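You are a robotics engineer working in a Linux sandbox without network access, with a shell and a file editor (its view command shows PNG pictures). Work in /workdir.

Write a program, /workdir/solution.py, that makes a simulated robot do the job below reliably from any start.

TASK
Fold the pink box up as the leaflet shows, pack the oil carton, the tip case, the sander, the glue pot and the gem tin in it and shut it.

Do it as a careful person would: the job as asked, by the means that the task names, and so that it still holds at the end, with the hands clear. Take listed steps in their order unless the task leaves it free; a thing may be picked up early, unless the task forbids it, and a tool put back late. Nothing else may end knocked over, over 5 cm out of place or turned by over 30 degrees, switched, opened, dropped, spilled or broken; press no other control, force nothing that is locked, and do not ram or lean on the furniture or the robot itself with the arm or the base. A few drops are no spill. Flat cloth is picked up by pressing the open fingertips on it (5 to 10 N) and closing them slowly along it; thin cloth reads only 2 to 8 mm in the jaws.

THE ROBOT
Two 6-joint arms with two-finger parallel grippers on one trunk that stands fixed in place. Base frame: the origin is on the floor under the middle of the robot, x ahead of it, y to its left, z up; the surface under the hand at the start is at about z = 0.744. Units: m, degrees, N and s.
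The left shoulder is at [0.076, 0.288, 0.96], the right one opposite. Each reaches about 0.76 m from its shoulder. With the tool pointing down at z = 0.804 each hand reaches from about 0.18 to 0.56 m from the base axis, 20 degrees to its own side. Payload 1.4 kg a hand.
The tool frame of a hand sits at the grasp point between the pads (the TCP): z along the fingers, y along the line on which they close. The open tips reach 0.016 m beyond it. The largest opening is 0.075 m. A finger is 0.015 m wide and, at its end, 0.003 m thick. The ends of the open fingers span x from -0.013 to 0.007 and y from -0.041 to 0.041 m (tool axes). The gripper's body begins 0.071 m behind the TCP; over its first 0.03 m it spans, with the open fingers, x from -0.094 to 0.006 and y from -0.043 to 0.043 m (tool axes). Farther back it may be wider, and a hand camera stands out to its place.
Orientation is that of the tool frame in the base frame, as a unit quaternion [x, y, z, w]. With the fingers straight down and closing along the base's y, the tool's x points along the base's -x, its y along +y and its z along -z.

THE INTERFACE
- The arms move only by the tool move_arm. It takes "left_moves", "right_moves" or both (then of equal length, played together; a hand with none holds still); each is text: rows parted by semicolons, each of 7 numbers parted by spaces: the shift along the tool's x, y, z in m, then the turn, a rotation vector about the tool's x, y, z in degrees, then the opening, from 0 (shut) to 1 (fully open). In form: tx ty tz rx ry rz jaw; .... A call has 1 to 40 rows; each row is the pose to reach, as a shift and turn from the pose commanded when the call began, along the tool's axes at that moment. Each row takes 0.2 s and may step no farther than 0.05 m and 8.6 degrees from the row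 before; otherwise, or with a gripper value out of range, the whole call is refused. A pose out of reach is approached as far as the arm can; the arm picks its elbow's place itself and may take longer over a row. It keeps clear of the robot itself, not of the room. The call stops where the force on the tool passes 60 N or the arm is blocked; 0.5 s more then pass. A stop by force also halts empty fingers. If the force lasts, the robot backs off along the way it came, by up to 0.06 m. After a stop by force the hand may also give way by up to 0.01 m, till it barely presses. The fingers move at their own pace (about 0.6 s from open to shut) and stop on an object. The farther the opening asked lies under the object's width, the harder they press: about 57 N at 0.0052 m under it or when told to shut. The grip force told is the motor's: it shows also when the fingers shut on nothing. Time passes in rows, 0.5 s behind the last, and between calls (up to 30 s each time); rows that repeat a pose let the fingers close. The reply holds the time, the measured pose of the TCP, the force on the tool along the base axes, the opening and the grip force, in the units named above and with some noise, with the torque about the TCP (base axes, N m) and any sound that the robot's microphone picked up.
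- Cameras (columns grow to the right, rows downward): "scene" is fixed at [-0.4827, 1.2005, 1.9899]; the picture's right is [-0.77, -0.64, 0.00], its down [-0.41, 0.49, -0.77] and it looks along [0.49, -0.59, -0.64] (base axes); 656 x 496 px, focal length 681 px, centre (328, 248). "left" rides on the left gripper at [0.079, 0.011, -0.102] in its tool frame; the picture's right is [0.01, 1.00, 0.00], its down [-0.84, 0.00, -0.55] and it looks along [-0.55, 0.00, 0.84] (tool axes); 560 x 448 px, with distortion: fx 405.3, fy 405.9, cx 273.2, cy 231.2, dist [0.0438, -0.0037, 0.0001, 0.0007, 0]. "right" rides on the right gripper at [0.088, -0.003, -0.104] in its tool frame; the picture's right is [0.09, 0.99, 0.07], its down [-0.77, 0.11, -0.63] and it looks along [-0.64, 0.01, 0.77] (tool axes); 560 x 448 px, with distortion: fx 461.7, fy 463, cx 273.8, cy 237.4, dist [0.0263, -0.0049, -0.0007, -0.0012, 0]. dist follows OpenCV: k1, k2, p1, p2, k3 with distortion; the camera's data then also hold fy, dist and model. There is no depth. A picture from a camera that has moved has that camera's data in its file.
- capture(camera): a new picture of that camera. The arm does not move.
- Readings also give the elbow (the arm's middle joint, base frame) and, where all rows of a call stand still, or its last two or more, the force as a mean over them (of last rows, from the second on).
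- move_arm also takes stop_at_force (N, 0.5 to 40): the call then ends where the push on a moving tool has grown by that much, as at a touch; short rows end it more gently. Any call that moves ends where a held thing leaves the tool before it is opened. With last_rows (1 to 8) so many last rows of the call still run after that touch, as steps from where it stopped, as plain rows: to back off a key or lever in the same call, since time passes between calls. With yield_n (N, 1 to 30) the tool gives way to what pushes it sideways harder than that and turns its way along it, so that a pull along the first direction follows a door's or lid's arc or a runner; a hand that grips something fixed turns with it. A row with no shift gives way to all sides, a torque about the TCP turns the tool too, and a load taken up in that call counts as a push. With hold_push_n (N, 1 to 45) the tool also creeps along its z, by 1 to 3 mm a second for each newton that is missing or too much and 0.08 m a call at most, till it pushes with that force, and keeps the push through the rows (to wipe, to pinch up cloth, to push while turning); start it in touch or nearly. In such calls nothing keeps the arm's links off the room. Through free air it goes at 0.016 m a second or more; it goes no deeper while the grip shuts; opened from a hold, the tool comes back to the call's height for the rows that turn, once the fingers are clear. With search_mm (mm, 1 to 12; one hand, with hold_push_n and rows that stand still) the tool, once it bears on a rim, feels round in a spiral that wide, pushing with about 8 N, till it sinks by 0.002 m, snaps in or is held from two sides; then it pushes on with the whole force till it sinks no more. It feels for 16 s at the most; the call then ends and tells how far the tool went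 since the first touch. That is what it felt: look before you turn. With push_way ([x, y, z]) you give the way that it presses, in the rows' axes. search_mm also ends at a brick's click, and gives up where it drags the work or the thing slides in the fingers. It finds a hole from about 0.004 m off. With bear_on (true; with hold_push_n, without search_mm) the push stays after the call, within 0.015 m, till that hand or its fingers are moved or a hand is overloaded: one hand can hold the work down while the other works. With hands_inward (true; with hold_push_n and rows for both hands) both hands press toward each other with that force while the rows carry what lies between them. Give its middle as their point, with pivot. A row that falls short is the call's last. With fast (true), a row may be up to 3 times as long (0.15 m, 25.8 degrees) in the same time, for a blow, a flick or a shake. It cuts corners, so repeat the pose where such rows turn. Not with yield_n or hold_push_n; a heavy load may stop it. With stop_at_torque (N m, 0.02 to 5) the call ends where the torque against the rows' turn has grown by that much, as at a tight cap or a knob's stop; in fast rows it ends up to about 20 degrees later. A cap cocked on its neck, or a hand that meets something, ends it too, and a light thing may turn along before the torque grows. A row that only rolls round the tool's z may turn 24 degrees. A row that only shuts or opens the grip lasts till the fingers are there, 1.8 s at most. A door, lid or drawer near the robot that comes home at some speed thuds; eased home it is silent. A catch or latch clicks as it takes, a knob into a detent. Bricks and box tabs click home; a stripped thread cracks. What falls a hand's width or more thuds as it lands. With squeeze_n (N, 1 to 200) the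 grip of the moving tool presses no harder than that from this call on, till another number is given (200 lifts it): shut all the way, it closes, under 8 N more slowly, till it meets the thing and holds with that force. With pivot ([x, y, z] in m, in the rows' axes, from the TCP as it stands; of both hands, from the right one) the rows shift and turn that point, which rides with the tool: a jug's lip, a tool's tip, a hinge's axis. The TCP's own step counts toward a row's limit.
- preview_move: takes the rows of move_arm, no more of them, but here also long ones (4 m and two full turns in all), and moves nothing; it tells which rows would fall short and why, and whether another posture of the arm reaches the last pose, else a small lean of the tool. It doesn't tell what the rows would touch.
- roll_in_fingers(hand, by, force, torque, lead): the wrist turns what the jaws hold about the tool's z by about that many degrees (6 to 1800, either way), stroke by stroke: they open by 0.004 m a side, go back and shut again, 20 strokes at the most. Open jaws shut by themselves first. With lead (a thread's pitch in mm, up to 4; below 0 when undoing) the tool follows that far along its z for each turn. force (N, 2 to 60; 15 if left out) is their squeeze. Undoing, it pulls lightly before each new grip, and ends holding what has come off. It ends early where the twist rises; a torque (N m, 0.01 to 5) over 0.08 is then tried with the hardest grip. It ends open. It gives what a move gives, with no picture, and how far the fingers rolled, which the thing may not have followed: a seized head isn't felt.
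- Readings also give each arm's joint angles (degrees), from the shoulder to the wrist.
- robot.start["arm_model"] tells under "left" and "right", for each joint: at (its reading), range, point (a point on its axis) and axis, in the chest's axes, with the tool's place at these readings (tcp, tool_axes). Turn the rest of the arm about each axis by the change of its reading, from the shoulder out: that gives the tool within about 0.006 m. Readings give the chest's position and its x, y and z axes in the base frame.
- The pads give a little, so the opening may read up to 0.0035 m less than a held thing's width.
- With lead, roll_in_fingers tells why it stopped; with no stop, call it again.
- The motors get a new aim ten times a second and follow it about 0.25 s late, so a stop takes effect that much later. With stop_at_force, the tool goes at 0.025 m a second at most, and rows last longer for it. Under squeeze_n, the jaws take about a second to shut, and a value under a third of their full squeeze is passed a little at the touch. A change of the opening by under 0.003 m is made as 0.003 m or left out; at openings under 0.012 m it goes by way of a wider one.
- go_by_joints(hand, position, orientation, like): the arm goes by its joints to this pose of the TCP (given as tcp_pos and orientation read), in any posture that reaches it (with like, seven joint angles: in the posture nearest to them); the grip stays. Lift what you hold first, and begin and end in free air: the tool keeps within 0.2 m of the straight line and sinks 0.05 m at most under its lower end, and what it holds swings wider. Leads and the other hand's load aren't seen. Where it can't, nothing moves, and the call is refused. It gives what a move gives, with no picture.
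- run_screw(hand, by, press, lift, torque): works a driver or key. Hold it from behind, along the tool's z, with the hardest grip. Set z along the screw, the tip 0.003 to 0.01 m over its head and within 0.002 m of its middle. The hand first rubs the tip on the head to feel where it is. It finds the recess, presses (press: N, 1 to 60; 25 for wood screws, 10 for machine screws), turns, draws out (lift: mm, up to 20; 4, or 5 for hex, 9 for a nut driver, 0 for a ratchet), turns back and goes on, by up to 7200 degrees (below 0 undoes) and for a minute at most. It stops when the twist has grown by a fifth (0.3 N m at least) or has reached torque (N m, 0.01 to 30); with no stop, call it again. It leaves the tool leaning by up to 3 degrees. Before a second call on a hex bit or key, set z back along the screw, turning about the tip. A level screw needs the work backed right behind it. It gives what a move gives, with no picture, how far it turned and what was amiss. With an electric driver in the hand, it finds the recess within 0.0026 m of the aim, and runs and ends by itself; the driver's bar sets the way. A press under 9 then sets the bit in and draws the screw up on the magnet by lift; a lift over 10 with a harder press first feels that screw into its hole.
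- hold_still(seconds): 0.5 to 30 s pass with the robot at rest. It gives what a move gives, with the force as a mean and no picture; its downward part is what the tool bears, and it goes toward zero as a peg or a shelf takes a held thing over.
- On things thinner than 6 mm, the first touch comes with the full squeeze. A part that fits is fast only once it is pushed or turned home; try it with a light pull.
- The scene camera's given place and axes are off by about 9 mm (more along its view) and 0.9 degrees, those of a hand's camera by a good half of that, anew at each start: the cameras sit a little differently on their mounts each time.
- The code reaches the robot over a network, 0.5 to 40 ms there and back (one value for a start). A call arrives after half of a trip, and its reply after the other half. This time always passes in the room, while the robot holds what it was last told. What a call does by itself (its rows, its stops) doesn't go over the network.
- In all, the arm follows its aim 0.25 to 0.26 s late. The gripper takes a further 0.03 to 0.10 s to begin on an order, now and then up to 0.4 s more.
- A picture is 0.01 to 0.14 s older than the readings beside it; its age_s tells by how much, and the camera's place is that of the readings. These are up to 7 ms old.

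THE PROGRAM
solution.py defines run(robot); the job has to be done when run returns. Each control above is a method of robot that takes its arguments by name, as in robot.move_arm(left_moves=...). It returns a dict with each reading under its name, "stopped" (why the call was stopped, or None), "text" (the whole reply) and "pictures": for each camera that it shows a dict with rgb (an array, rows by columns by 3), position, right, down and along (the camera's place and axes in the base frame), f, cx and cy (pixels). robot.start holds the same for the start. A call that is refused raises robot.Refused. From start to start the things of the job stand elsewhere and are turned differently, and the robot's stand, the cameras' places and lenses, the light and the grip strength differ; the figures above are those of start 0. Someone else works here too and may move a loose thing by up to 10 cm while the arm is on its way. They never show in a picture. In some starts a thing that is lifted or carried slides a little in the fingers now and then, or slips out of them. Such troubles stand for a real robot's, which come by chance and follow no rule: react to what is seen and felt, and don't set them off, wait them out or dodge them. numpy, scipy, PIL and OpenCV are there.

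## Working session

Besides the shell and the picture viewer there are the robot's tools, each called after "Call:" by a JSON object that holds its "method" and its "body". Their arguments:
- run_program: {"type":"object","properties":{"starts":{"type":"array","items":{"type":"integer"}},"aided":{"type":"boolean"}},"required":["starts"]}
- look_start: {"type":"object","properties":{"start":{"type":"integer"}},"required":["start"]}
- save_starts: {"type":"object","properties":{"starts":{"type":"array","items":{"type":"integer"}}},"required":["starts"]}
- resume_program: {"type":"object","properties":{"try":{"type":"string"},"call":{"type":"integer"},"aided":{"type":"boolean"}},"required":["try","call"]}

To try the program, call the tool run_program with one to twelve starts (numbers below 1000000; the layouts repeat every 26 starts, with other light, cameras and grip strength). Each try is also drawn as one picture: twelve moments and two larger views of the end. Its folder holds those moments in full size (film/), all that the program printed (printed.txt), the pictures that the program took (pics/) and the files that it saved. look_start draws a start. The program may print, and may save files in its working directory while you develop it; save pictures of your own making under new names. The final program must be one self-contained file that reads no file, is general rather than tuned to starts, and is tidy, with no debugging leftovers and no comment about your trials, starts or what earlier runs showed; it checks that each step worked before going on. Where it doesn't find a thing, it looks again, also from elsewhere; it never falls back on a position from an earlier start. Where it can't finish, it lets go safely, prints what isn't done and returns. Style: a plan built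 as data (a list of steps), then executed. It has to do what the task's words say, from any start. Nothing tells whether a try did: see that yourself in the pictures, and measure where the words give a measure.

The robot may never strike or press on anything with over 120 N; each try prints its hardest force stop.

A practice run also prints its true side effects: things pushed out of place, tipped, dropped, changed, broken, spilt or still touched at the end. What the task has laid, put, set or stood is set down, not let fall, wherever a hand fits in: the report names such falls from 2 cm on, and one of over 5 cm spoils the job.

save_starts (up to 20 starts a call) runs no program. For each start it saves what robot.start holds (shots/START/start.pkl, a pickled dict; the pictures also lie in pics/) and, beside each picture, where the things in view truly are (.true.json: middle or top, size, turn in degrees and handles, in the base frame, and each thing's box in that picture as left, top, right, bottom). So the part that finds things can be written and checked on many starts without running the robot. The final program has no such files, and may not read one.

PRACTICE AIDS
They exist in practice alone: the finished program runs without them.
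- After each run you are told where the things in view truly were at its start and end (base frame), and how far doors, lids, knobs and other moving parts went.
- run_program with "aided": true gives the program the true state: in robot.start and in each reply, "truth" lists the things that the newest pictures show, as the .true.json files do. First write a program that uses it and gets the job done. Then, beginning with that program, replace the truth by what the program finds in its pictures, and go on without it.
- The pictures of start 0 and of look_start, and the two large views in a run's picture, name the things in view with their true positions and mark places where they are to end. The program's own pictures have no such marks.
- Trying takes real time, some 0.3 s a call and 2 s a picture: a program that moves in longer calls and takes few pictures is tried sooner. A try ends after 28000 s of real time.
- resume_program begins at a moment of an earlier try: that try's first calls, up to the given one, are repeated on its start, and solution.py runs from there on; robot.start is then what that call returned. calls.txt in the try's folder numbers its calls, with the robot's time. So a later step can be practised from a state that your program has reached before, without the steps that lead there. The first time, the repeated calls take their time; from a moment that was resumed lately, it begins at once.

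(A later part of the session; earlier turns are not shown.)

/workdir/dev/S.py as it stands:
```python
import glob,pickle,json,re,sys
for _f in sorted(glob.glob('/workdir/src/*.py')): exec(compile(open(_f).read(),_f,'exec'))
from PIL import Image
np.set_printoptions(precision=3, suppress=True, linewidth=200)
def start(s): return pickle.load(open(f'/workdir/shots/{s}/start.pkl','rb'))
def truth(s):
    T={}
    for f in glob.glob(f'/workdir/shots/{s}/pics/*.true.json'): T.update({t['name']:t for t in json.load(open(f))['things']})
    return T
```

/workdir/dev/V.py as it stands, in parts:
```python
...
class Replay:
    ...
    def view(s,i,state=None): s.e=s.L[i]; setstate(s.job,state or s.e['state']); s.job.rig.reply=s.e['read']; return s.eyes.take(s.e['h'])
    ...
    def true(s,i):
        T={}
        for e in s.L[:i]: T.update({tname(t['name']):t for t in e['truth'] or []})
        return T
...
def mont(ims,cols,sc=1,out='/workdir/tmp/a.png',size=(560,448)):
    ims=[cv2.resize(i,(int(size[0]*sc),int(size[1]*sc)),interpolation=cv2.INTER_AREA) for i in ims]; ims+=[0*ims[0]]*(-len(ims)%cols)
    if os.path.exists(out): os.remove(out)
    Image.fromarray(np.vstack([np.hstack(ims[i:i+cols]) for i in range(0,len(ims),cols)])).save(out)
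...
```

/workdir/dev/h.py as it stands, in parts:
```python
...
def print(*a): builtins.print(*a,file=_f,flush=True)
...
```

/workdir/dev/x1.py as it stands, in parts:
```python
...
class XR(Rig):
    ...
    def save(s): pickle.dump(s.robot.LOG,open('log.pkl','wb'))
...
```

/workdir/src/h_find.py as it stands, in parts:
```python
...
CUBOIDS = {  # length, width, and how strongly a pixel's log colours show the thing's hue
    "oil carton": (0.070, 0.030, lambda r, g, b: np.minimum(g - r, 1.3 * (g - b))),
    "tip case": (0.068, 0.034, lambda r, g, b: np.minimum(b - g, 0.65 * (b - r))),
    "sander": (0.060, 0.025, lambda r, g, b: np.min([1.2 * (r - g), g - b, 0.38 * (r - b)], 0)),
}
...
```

```bash
cd /workdir; sed -n '/^def patches/,/^def find_goods/p' src/h_find.py; sed -n '/stow #533/,$p' runs/097_start44/log.txt | cut -c1-130 | grep -v glance | sed -n 7,34p; python3 dev/V.py 097_start27 3 0.8 191 208 225 && cp tmp/a.png tmp/a1.png && python3 dev/V.py 097_start44 3 0.8 170 196 198 && python3 -c "
from PIL import Image; import numpy as np
Image.fromarray(np.vstack([np.array(Image.open('/workdir/tmp/'+f)) for f in('a1.png','a.png')])).save('/workdir/tmp/c.png')"
```

```text
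def patches(image, levels):
    """Hulls of a picture's patches that lie above each of these levels."""
    image = cv2.morphologyEx(image, cv2.MORPH_CLOSE, np.ones((3, 3)))
    for level in levels:
        for contour in cv2.findContours(np.uint8(image > level), cv2.RETR_LIST, cv2.CHAIN_APPROX_SIMPLE)[0]:
            if cv2.contourArea(contour, True) < -300:
                yield cv2.convexHull(contour)[:, 0]


def find_cuboid(view, name, floor):
    """A coloured thing's footprint is where its outline, taken at its top and at its foot, overlaps."""
    length, width, hue = CUBOIDS[name]
    shade, found = hue(*view.logs.transpose(2, 0, 1)) * view.free, []
    for hull in patches(shade, np.geomspace(0.04, 0.6, 24)):
        height = floor(view.on_level(hull.mean(0), TABLE + GOOD))
        area, common = cv2.intersectConvexConvex(*(np.float32(view.on_level(hull, z)[:, :2] * 1000)
                                                   for z in (height + GOOD, height)))
        if area < 500:
            continue
        a, b, c, _ = cv2.boxPoints(cv2.minAreaRect(common)) / 1000
        short, long = sorted((b - a, c - b), key=np.linalg.norm)
        good = Good(np.r_[(a + c) / 2, height], heading(long), np.linalg.norm(long), np.linalg.norm(short))
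        if abs(good.length - length) < 0.013 and abs(good.width - width) < 0.01:
            drawn = cv2.fillConvexPoly(np.zeros_like(view.free), cv2.convexHull(np.int32(view.pixels(good.corners).round())), 1)
            rim, around = drawn > cv2.erode(drawn, np.ones((5, 5))), cv2.dilate(drawn, np.ones((7, 7))) > drawn
            contrast = np.mean(np.percentile(shade[rim], (10, 20, 30)) - np.percentile(shade[around], (90, 80, 70)))
            if contrast > 0.01 and np.percentile(shade[drawn > 0], 92) > 0.28 and view.free[around].mean() > 0.85:
                found.append((contrast, good))
    return [(name, good) for _, good in sorted(found, key=lambda pair: pair[0])]


def find_tins(view, floor):
    """The things with a round white label: the glue pot is black around it, the gem tin golden."""
    ring, found = rot(Z, np.arange(0, 360, 10))[:, :, 0], []
    for hull in patches(view.logs.min(2) * view.free, np.arange(4.5, 5.5, 0.08)):
        height = floor(view.on_level(hull.mean(0), TABLE + GOOD))
        label = np.float32(view.on_level(hull, height + GOOD)[:, :2] * 1000)
        middle, radius = cv2.minEnclosingCircle(label)
        roundness, at = cv2.contourArea(label) / (np.pi * radius ** 2), np.r_[np.divide(middle, 1000), height]
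        if roundness > 0.87 and 11 < radius < 18:
            rings = view.pixels(at + GOOD * Z + ring * (radius + np.array([-4, 0, 1, 2, 3]))[:, None, None] / 1000)
            green, blue = (view.sample(view.logs[..., k], rings, 1) for k in (1, 2))
            green, blue = green[1:] - np.median(green[0]), blue[1:] - np.median(blue[0])
            golden, dark = np.percentile((green - blue)[:3].max(0), 60), -np.median(green.min(0))
            if golden + dark > 0.4:
                found.append((roundness, "gem tin" if golden > 0.14 * dark else "glue pot", Good(at, 0, 0.035, 0.035)))
    found.sort(key=lambda entry: entry[0])
    return [(name, good) for k, (_, name, good) in enumerate(found)
            if all(np.linalg.norm(good.origin - better.origin) > 0.02 for *_, better in found[k + 1:])]


def find_goods(view, floor):
oil carton: the tip case has slipped out
  look v200 0.82 (369,118,-20) d -8,3,2,0.2 
    settle 1,-1,0 e 1,-1,-0 \
  sight v203 oil -8,1,1
 > stow #565
  .stand right -,0.9 rej0 0s
  sight v207 oil -9,6,1
    settle 3,0,4 e 5,1,14 \
    gap 0.0 \
oil carton: the fingers missed the oil carton
  look v210 0.81 (369,119,-20) d -8,4,2,0.5 
  sight v213 tip -9,2,0
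  sight v216 oil -8,0,-0 tip -8,0,0
    settle 0,1,2 e -0,-1,0 \
  sight v219 tip -10,1,0
 > stow #605
  .stand right -,0.3 rej0 0s
  sight v223 oil -7,7,1 tip -9,4,-0
    settle 2,1,4 e 4,1,10 \
    gap 0.0 \
oil carton: the fingers missed the tip case
  look v226 0.84 (369,117,-20) d -8,2,2,0.0 
 > stow #625
  .stand right 4.4,0.3 rej0 1s
  sight v230 tip -9,3,0
oil carton: the oil carton is not where it was
  look v233 0.85 (369,118,-20) d -8,3,2,0.1 
  sight v236 tip -10,2,0
```

View /workdir/tmp/c.png

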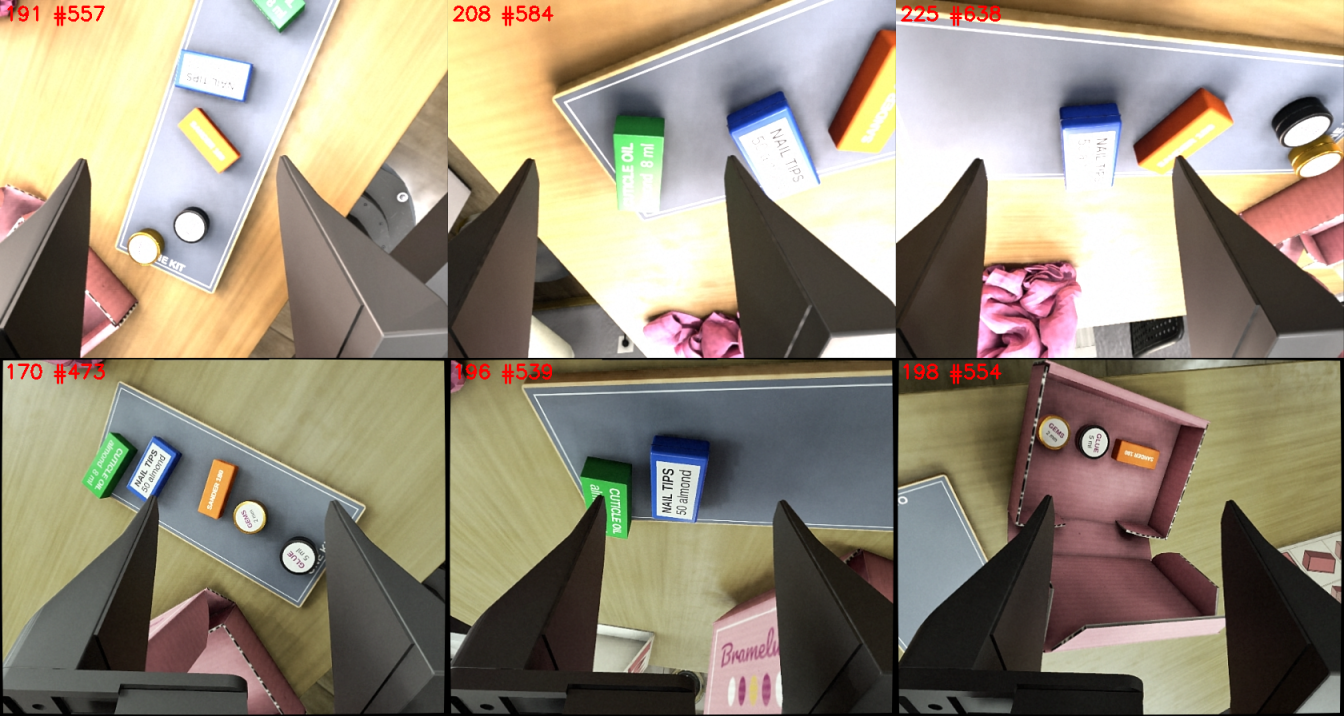

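```bash
cd /workdir && cat > tmp/g6.py <<'E'
exec(open('/workdir/dev/V.py').read())
R=Replay('097_start27'); ims=[]
for i,name in ((208,'oil carton'),(225,'tip case'),(230,'tip case')):
    v=R.view(i); sh=CUBOIDS[name][2](*v.logs.transpose(2,0,1))*v.free
    ims.append(cv2.applyColorMap(np.uint8(np.clip(sh/0.4,0,1)*255),cv2.COLORMAP_TURBO)[...,::-1].copy())
ims+=[R.view(i).rgb for i in (230,233,194)]
mont(ims,3,0.8)
E
python3 tmp/g6.py; python3 - <<'E'
exec(open('/workdir/dev/V.py').read())
R=Replay('097_start44')
for i in (197,200,207,210,223,226):
    T=R.true(i); print(i,[(k,T[k]['centre'],T[k]['yaw'],T[k]['tilt']) for k in('oil carton','tip case')])
E
sed -n 1,40p src/f_view.py
```

```text
197 [('oil carton', [0.627, -0.046, 0.761], 86.0, 0), ('tip case', [0.578, -0.074, 0.76], -89.0, 0)]
200 [('oil carton', [0.631, -0.046, 0.761], 86.0, 0), ('tip case', [0.597, -0.073, 0.76], -88.0, 0)]
207 [('oil carton', [0.589, -0.059, 0.761], 96.0, 0), ('tip case', [0.56, -0.081, 0.76], -84.0, 0)]
210 [('oil carton', [0.613, -0.054, 0.761], 99.0, 0), ('tip case', [0.577, -0.077, 0.76], -83.0, 0)]
223 [('oil carton', [0.565, -0.063, 0.761], 88.0, 0), ('tip case', [0.533, -0.079, 0.76], -92.0, 0)]
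226 [('oil carton', [0.594, -0.06, 0.761], 93.0, 0), ('tip case', [0.563, -0.081, 0.76], -87.0, 0)]


def lineage(name):
    return [name, *lineage(PANELS[name].parent)] if name else []


class View:
    """A picture freed of distortion, with its camera's pose and the arm's readings at that moment."""

    def __init__(self, camera, picture, q):
        self.camera, self.q = camera, q
        self.focal = np.array([picture["f"], picture.get("fy", picture["f"])])
        self.centre = np.array([picture["cx"], picture["cy"]])
        matrix = np.vstack([np.c_[np.diag(self.focal), self.centre], Z])
        self.rgb = cv2.undistort(np.asarray(picture["rgb"], np.uint8), matrix, np.array(picture.get("dist", [0.0] * 5)))
        self.logs = np.log(cv2.GaussianBlur(self.rgb.astype(np.float32), (0, 0), 0.8) + 12)
        red, green, blue = self.logs.transpose(2, 0, 1)
        self.pink = np.minimum((red + blue) / 2 - green, 0.7 * (red - green) + 0.02)
        self.free = np.zeros(self.pink.shape, np.uint8)  # 1 where no part of the robot is in the way
        self.free[9:-9, 9:-9] = 1
        self.place = self.axes = self.card = None

    def depths(self, points):
        return (points - self.place) @ self.axes[:, 2]

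    def pixels(self, points):
        local = (points - self.place) @ self.axes
        return local[..., :2] / np.maximum(local[..., 2:], 0.01) * self.focal + self.centre

    def on_level(self, pixels, height):
        """Where the rays of these pixels come to a height."""
        rays = ((pixels - self.centre) / self.focal) @ self.axes[:, :2].T + self.axes[:, 2]
        return self.place + rays * (height - self.place[2]) / np.minimum(rays[..., 2:], -0.01)

    @staticmethod
    def sample(image, pixels, order=0):
        return map_coordinates(image, [pixels[..., 1], pixels[..., 0]], order=order)

    def hide(self, balls):
        """Leave out what an arm covers."""
```

View /workdir/tmp/a.png

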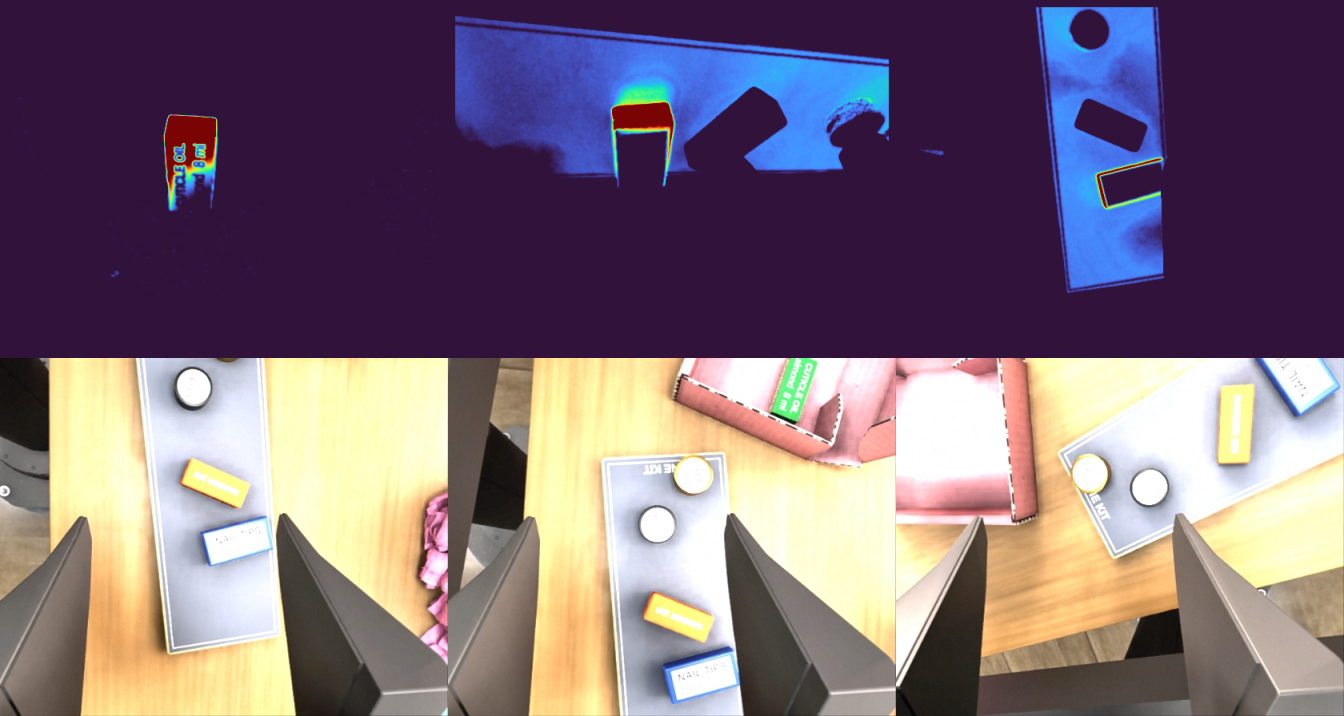

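```bash
cd /workdir; ls; wc -l src/*; cat src/h_find* src/l_pack*
```

```text
__pycache__
dev
old
pics
runs
shots
solution.py
src
start0
tmp
    66 src/a_head.py
   109 src/b_arm.py
   200 src/c_rig.py
   140 src/d_box.py
   148 src/e_plan.py
   107 src/f_view.py
   175 src/g_eyes.py
   166 src/h_find.py
   221 src/i_strokes.py
   134 src/j_job.py
   309 src/k_fold.py
   131 src/l_pack.py
    76 src/m_shut.py
    46 src/z_run.py
  2028 total


CELL = 0.004
XS, YS = np.arange(-0.05, 1, CELL), np.arange(-0.7, 0.8, CELL)  # the map of the table
IN_REACH = np.outer(abs(XS - 0.46) < 0.28, abs(YS) < 0.55)


def table_map(views, images, height):
    """Mean of what the views show of a level plane; 0 where none sees it."""
    sums, counts = np.sum([[view.from_above(np.float32(layer * view.free), XS, YS, height) for layer in (image, 1)]
                           for view, image in zip(views, images)], 0)
    return sums / np.maximum(counts, 1)


def match_outline(votes, outlines, turns):
    """Place and turn at which flat outlines best cover a map's votes, and the mean contrast there."""
    half, found = int(max(np.linalg.norm(o, axis=1).max() for o in outlines) / CELL) + 5, []
    for turn in turns:
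        inside = np.zeros((2 * half + 1, 2 * half + 1), np.float32)
        for outline in outlines:
            cv2.fillPoly(inside, [np.int32(((outline @ rot(Z, turn).T)[:, 1::-1] / CELL + half).round())], 1)
        around = cv2.dilate(inside, np.ones((9, 9))) - inside
        score = cv2.filter2D(votes, -1, inside / inside.sum() - around / around.sum())
        i, k = np.unravel_index(score.argmax(), score.shape)
        found.append((score[i, k], XS[i], YS[k], turn))
    return max(found)


def find_blank(views, table):
    votes = table_map(views, [view.card for view in views], table)
    score, x, y, turn = match_outline(votes, [panel.outline for panel in PANELS.values()], range(-180, 180, 4))
    return Box(np.array([x, y, table + CARD / 2]), turn) if score > 0.5 else None


def find_board(views, table):
    """The blue-grey board, as a block as high as the goods on it."""
    images = []
    for view in views:
        blue = view.logs[..., 2] - view.logs[..., 0]
        wood = np.nanpercentile(view.from_above(np.where(view.free, blue, np.nan), XS[90:200], YS[60:280], table), 30)
        images.append(np.clip((blue - wood - 0.3) / 0.15, -1, 1))
    votes, corners = table_map(views, images, table + BOARD) * IN_REACH, np.array([X + Y, Y - X, -X - Y, X - Y])
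    (score, x, y, turn), size = max((match_outline(votes, [corners * size], range(0, 180, 3)), size)
                                    for size in ([length, 0.058, 0] for length in (0.138, 0.148, 0.158)))
    size = np.add(size, [0.003, 0.003, 0])
    return Block(rot(Z, turn), np.array([x, y, table]), -size, size + (BOARD + GOOD) * Z) if score > 0.5 else None


def find_towel(views, box):
    """The pink heap to the right of the blank, if there is one."""
    pink = table_map(views, [view.card for view in views], box.origin[2]) > 0.3
    heaps = cv2.findContours(cv2.morphologyEx(np.uint8(pink), cv2.MORPH_OPEN, np.ones((5, 5))),
                             cv2.RETR_EXTERNAL, cv2.CHAIN_APPROX_SIMPLE)[0]
    for heap in sorted(heaps, key=cv2.contourArea, reverse=True):
        (x, y), size, turn = cv2.minAreaRect(np.float32(np.c_[XS[heap[:, 0, 1]], YS[heap[:, 0, 0]]]))
        if min(size) > 0.08 and x > 0.3 and y < box.origin[1] - 0.15:
            half = np.r_[size, 0] / 2
            return {"towel": Block(rot(Z, turn), np.array([x, y, box.origin[2]]), -half, half + 0.03 * Z)}
    return {}


def find_leaflet(views, table):
    """The leaflet's sheet and foot, found by its three rows of four pink drawings."""
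    x, y, turn = grid(np.arange(0.38, 0.8, 0.008), np.arange(0.2, 0.85, 0.008), range(-30, 31, 5))
    lean, (across, up) = rot(Y, 28), grid(0.101 * np.arange(-1.5, 2), [0.048, 0.135, 0.222])
    spots = np.c_[0 * up, across, up] + np.array([0 * Y, 0.05 * Y, -0.05 * Y, 0.045 * Z, -0.045 * Z])[:, None]
    places, score = np.c_[x, y, 0 * x + table], 0
    for view in views:
        pixels = view.pixels(np.einsum("nij,skj->snki", rot(Z, turn) @ lean, spots) + places[:, None])
        pink = view.sample(cv2.blur(view.pink, (5, 5)), pixels)
        contrast = np.clip(pink[0] - np.sort(pink[1:], 0)[2], -0.05, 0.05) * view.sample(view.free, pixels[0])
        score = score + contrast.mean(1)
    best = np.argmax(score)
    if score[best] < 0.015:
        return None
    frame, low = rot(Z, turn[best]), np.array([0, -0.21, 0])
    return {"leaflet": Block(frame @ lean, places[best], low, np.array([0.01, 0.21, 0.3])),
            "leaflet's foot": Block(frame, places[best], low, np.array([0.195, 0.21, 0.01]))}


@dataclass
class Good:
    """A thing to pack: the middle of its underside, the heading of its length, its length and its width."""

    origin: np.ndarray
    turn: float
    length: float
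    width: float

    @property
    def round(self):
        return self.length == self.width

    @property
    def block(self):
        half = np.array([self.length, self.width, 0]) / 2 * (0.9 if self.round else 1)
        return Block(rot(Z, self.turn), self.origin, -half, half + GOOD * Z)

    @property
    def corners(self):
        block = self.block
        return np.c_[tuple(grid(*zip(block.low, block.high)))] @ block.turn.T + self.origin


BOARD, GOOD = 0.007, 0.017  # heights of the board and of the goods
CUBOIDS = {  # length, width, and how strongly a pixel's log colours show the thing's hue
    "oil carton": (0.070, 0.030, lambda r, g, b: np.minimum(g - r, 1.3 * (g - b))),
    "tip case": (0.068, 0.034, lambda r, g, b: np.minimum(b - g, 0.65 * (b - r))),
    "sander": (0.060, 0.025, lambda r, g, b: np.min([1.2 * (r - g), g - b, 0.38 * (r - b)], 0)),
}


def patches(image, levels):
    """Hulls of a picture's patches that lie above each of these levels."""
    image = cv2.morphologyEx(image, cv2.MORPH_CLOSE, np.ones((3, 3)))
    for level in levels:
        for contour in cv2.findContours(np.uint8(image > level), cv2.RETR_LIST, cv2.CHAIN_APPROX_SIMPLE)[0]:
            if cv2.contourArea(contour, True) < -300:
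                yield cv2.convexHull(contour)[:, 0]


def find_cuboid(view, name, floor):
    """A coloured thing's footprint is where its outline, taken at its top and at its foot, overlaps."""
    length, width, hue = CUBOIDS[name]
    shade, found = hue(*view.logs.transpose(2, 0, 1)) * view.free, []
    for hull in patches(shade, np.geomspace(0.04, 0.6, 24)):
        height = floor(view.on_level(hull.mean(0), TABLE + GOOD))
        area, common = cv2.intersectConvexConvex(*(np.float32(view.on_level(hull, z)[:, :2] * 1000)
                                                   for z in (height + GOOD, height)))
        if area < 500:
            continue
        a, b, c, _ = cv2.boxPoints(cv2.minAreaRect(common)) / 1000
        short, long = sorted((b - a, c - b), key=np.linalg.norm)
        good = Good(np.r_[(a + c) / 2, height], heading(long), np.linalg.norm(long), np.linalg.norm(short))
        if abs(good.length - length) < 0.013 and abs(good.width - width) < 0.01:
            drawn = cv2.fillConvexPoly(np.zeros_like(view.free), cv2.convexHull(np.int32(view.pixels(good.corners).round())), 1)
            rim, around = drawn > cv2.erode(drawn, np.ones((5, 5))), cv2.dilate(drawn, np.ones((7, 7))) > drawn
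            contrast = np.mean(np.percentile(shade[rim], (10, 20, 30)) - np.percentile(shade[around], (90, 80, 70)))
            if contrast > 0.01 and np.percentile(shade[drawn > 0], 92) > 0.28 and view.free[around].mean() > 0.85:
                found.append((contrast, good))
    return [(name, good) for _, good in sorted(found, key=lambda pair: pair[0])]


def find_tins(view, floor):
    """The things with a round white label: the glue pot is black around it, the gem tin golden."""
    ring, found = rot(Z, np.arange(0, 360, 10))[:, :, 0], []
    for hull in patches(view.logs.min(2) * view.free, np.arange(4.5, 5.5, 0.08)):
        height = floor(view.on_level(hull.mean(0), TABLE + GOOD))
        label = np.float32(view.on_level(hull, height + GOOD)[:, :2] * 1000)
        middle, radius = cv2.minEnclosingCircle(label)
        roundness, at = cv2.contourArea(label) / (np.pi * radius ** 2), np.r_[np.divide(middle, 1000), height]
        if roundness > 0.87 and 11 < radius < 18:
            rings = view.pixels(at + GOOD * Z + ring * (radius + np.array([-4, 0, 1, 2, 3]))[:, None, None] / 1000)
            green, blue = (view.sample(view.logs[..., k], rings, 1) for k in (1, 2))
            green, blue = green[1:] - np.median(green[0]), blue[1:] - np.median(blue[0])
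            golden, dark = np.percentile((green - blue)[:3].max(0), 60), -np.median(green.min(0))
            if golden + dark > 0.4:
                found.append((roundness, "gem tin" if golden > 0.14 * dark else "glue pot", Good(at, 0, 0.035, 0.035)))
    found.sort(key=lambda entry: entry[0])
    return [(name, good) for k, (_, name, good) in enumerate(found)
            if all(np.linalg.norm(good.origin - better.origin) > 0.02 for *_, better in found[k + 1:])]


def find_goods(view, floor):
    """The best sighting of each thing; floor gives the height on which a thing lies at a place."""
    return dict(sum((find_cuboid(view, name, floor) for name in CUBOIDS), find_tins(view, floor)))


GOODS = ("oil carton", "tip case", "sander", "glue pot", "gem tin")
# Places on the floor (mm) that leave room for the fingers, the wings and the flap.
CUBOID_SLOTS = [(29, -41, 0), (29, 37, 0), (-21, 40, 0)]
TIN_SLOTS = [(-21, -21, 0), (-21, -62, 0)]


def free_slots(job, good):
    slots = np.array(TIN_SLOTS if good.round else CUBOID_SLOTS) / 1000
    taken = sum((other.block.distance(slots) < 0.01 for other in job.packed.values()), np.zeros(len(slots)))
    return slots[taken == taken.min()] + CARD / 2 * Z


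def floor_at(job, place):
    place = np.r_[place[:2], job.box.origin[2]]
    on_board, in_box = (block.distance(place) < 0.001 for block in (job.planner.obstacles["board"], job.box.slab("floor")))
    return job.planner.table + (CARD if in_box else BOARD * on_board)


def tick_off(job):
    """Count as packed what lies in the box, clear of where the wings and the flap come down."""
    for name, good in list(job.goods.items()):
        inside = replace(good, origin=(good.origin - job.box.origin) @ rot(Z, job.box.turn),
                         turn=0 if good.round else good.turn - job.box.turn)
        u, v, _ = inside.corners.T
        if -0.058 < u.min() and u.max() < 0.08 and abs(v).max() < 0.089:
            forget(job, name)
            job.packed[name] = inside


def sight(job, views):
    """Note the unpacked goods that the views show, and return them."""
    seen = {name: good for view in views for name, good in find_goods(view, partial(floor_at, job)).items()
            if name not in job.packed}
    job.goods |= seen
    job.planner.obstacles |= {name: good.block for name, good in seen.items()}
    return seen


def forget(job, name):
    del job.planner.obstacles[name]
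    return job.goods.pop(name)


def seek(job, name, *first):
    """Look for a thing: at the given places, then on and around the board and the box."""
    board, box = job.planner.obstacles["board"], job.box.origin
    board.high[2] = BOARD  # from now on each thing on it is kept clear of singly
    around = [board.shift + board.turn @ (x, y, 0) for x, y in ((0, 0), (0.13, 0), (-0.13, 0), (0, 0.1), (0, -0.1))]
    for place, swing in zip((*first, *around, (board.shift + box) / 2, box), cycle((-30, 10))):
        with suppress(Failed):
            if name in sight(job, job.pictures([box, place], swing, 78)[:2]):
                return tick_off(job)
    raise Failed("it is nowhere to be seen")


def effort(job, name):
    """The cost of the best way to pick a thing up."""
    return min(job.planner.rate(picking(h, job.goods[name]), repeat(job.box), 1)[1][0] for h in HANDS)


def draw_nearer(job, name):
    """Rake a thing toward the end of the board that the arm reaches best."""
    board, good, foot = job.planner.obstacles["board"], job.goods[name], job.rig.arm["right"].points[0]
    goal = min((board.shift + board.turn[:, 0] * x for x in (-0.1, 0, 0.1)), key=lambda place: np.linalg.norm(place - foot))
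    strokes = [raking(h, name, good, 0.07 * unit((goal - good.origin) * (1 - Z))) for h in HANDS]
    hand, way, _ = job.engage(job.cheapest(
        ([job.box] * 5, [stroke, job.viewer(OTHER[stroke.hand], job.box.origin, 5)]) for stroke in strokes))
    forget(job, name)
    job.rig.move({hand: way[1]})
    job.rig.settle(hand, way[2:], 0.04)
    seek(job, name, way[3].at)


@contextmanager
def carrying(job, hand):
    """If a move fails, lower what the hand holds before it is let go."""
    try:
        yield
    except Failed:
        aim = job.rig.aim[hand].about(TIP)
        if job.rig.gap(hand) > 0.012:
            job.rig.move({hand: replace(aim.shifted((floor_at(job, aim.at) + 0.01 - aim.at[2]) * Z), jaw=0)}, 0.04)
        raise


def stow(job, name):
    """Take a thing with a light grip, set it down in its slot and see where it lies."""
    def draft(box, hand):
        return [box] * 8, [packing(hand, planned, box, free_slots(job, planned)), job.viewer(OTHER[hand], box.origin, 8)]

    rig, planned = job.rig, job.goods[name]
    hand, way, _ = job.engage(job.stand(draft, (0.34, 0.04, -25)))
    box = job.box
    job.glance()
    forget(job, name)
    good = sight(job, [job.eyes.take(hand)]).get(name)
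    if not good or np.linalg.norm(good.origin - planned.origin) > 0.02 or abs(wrap(good.turn - planned.turn, 180)) > 15:
        raise Failed(f"the {name} is not where it was")
    good = replace(forget(job, name), turn=planned.turn + wrap(good.turn - planned.turn, 180))
    _, above, hover, grasp, lifted = (aim.carried(planned, good) for aim in way[:5])
    over, low, laid = (replace(aim.carried(box, job.box), jaw=0) for aim in way[5:])

    rig.squeeze = 12
    rig.move({hand: [above, hover]})
    grasp = rig.settle(hand, [hover.shifted(-0.004 * Z), grasp])[-1]
    rig.move({hand: replace(grasp, jaw=0)}, rows=6)
    job.expect(hand, 0.012, 0.045, f"the fingers missed the {name}")
    with carrying(job, hand):
        rig.move({hand: replace(lifted, jaw=0)})
        rig.travel(job.planner.route({hand: over}, job.box)[0], {hand: over})
        job.expect(hand, 0.012, 0.045, f"the {name} has slipped out")
        rig.move({hand: low})
        laid = rig.settle(hand, [replace(laid, force=-Z)], 0.04)[-1]
    jaw = (rig.gap(hand) + 0.012) / OPENING
    rig.move({hand: [replace(laid, jaw=jaw), replace(over, jaw=jaw)]}, rows=5)
    rig.squeeze = 200
    seek(job, name, job.box.origin, laid.at)


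def pack(job, name):
    """A thing that is hard to get at waits for the easier ones; if it lies far off, it is drawn nearer."""
    if name not in job.goods | job.packed:
        seek(job, name)
    if name not in job.packed:
        efforts = {other: effort(job, other) for other in job.goods}
        first = name if efforts[name] < 0.7 else min(efforts, key=efforts.get)
        far = np.linalg.norm((job.goods[first].origin - job.rig.arm["right"].points[0])[:2]) > 0.52
        (draw_nearer if far and efforts[first] > 0.7 else stow)(job, first)
    return name in job.packed
```

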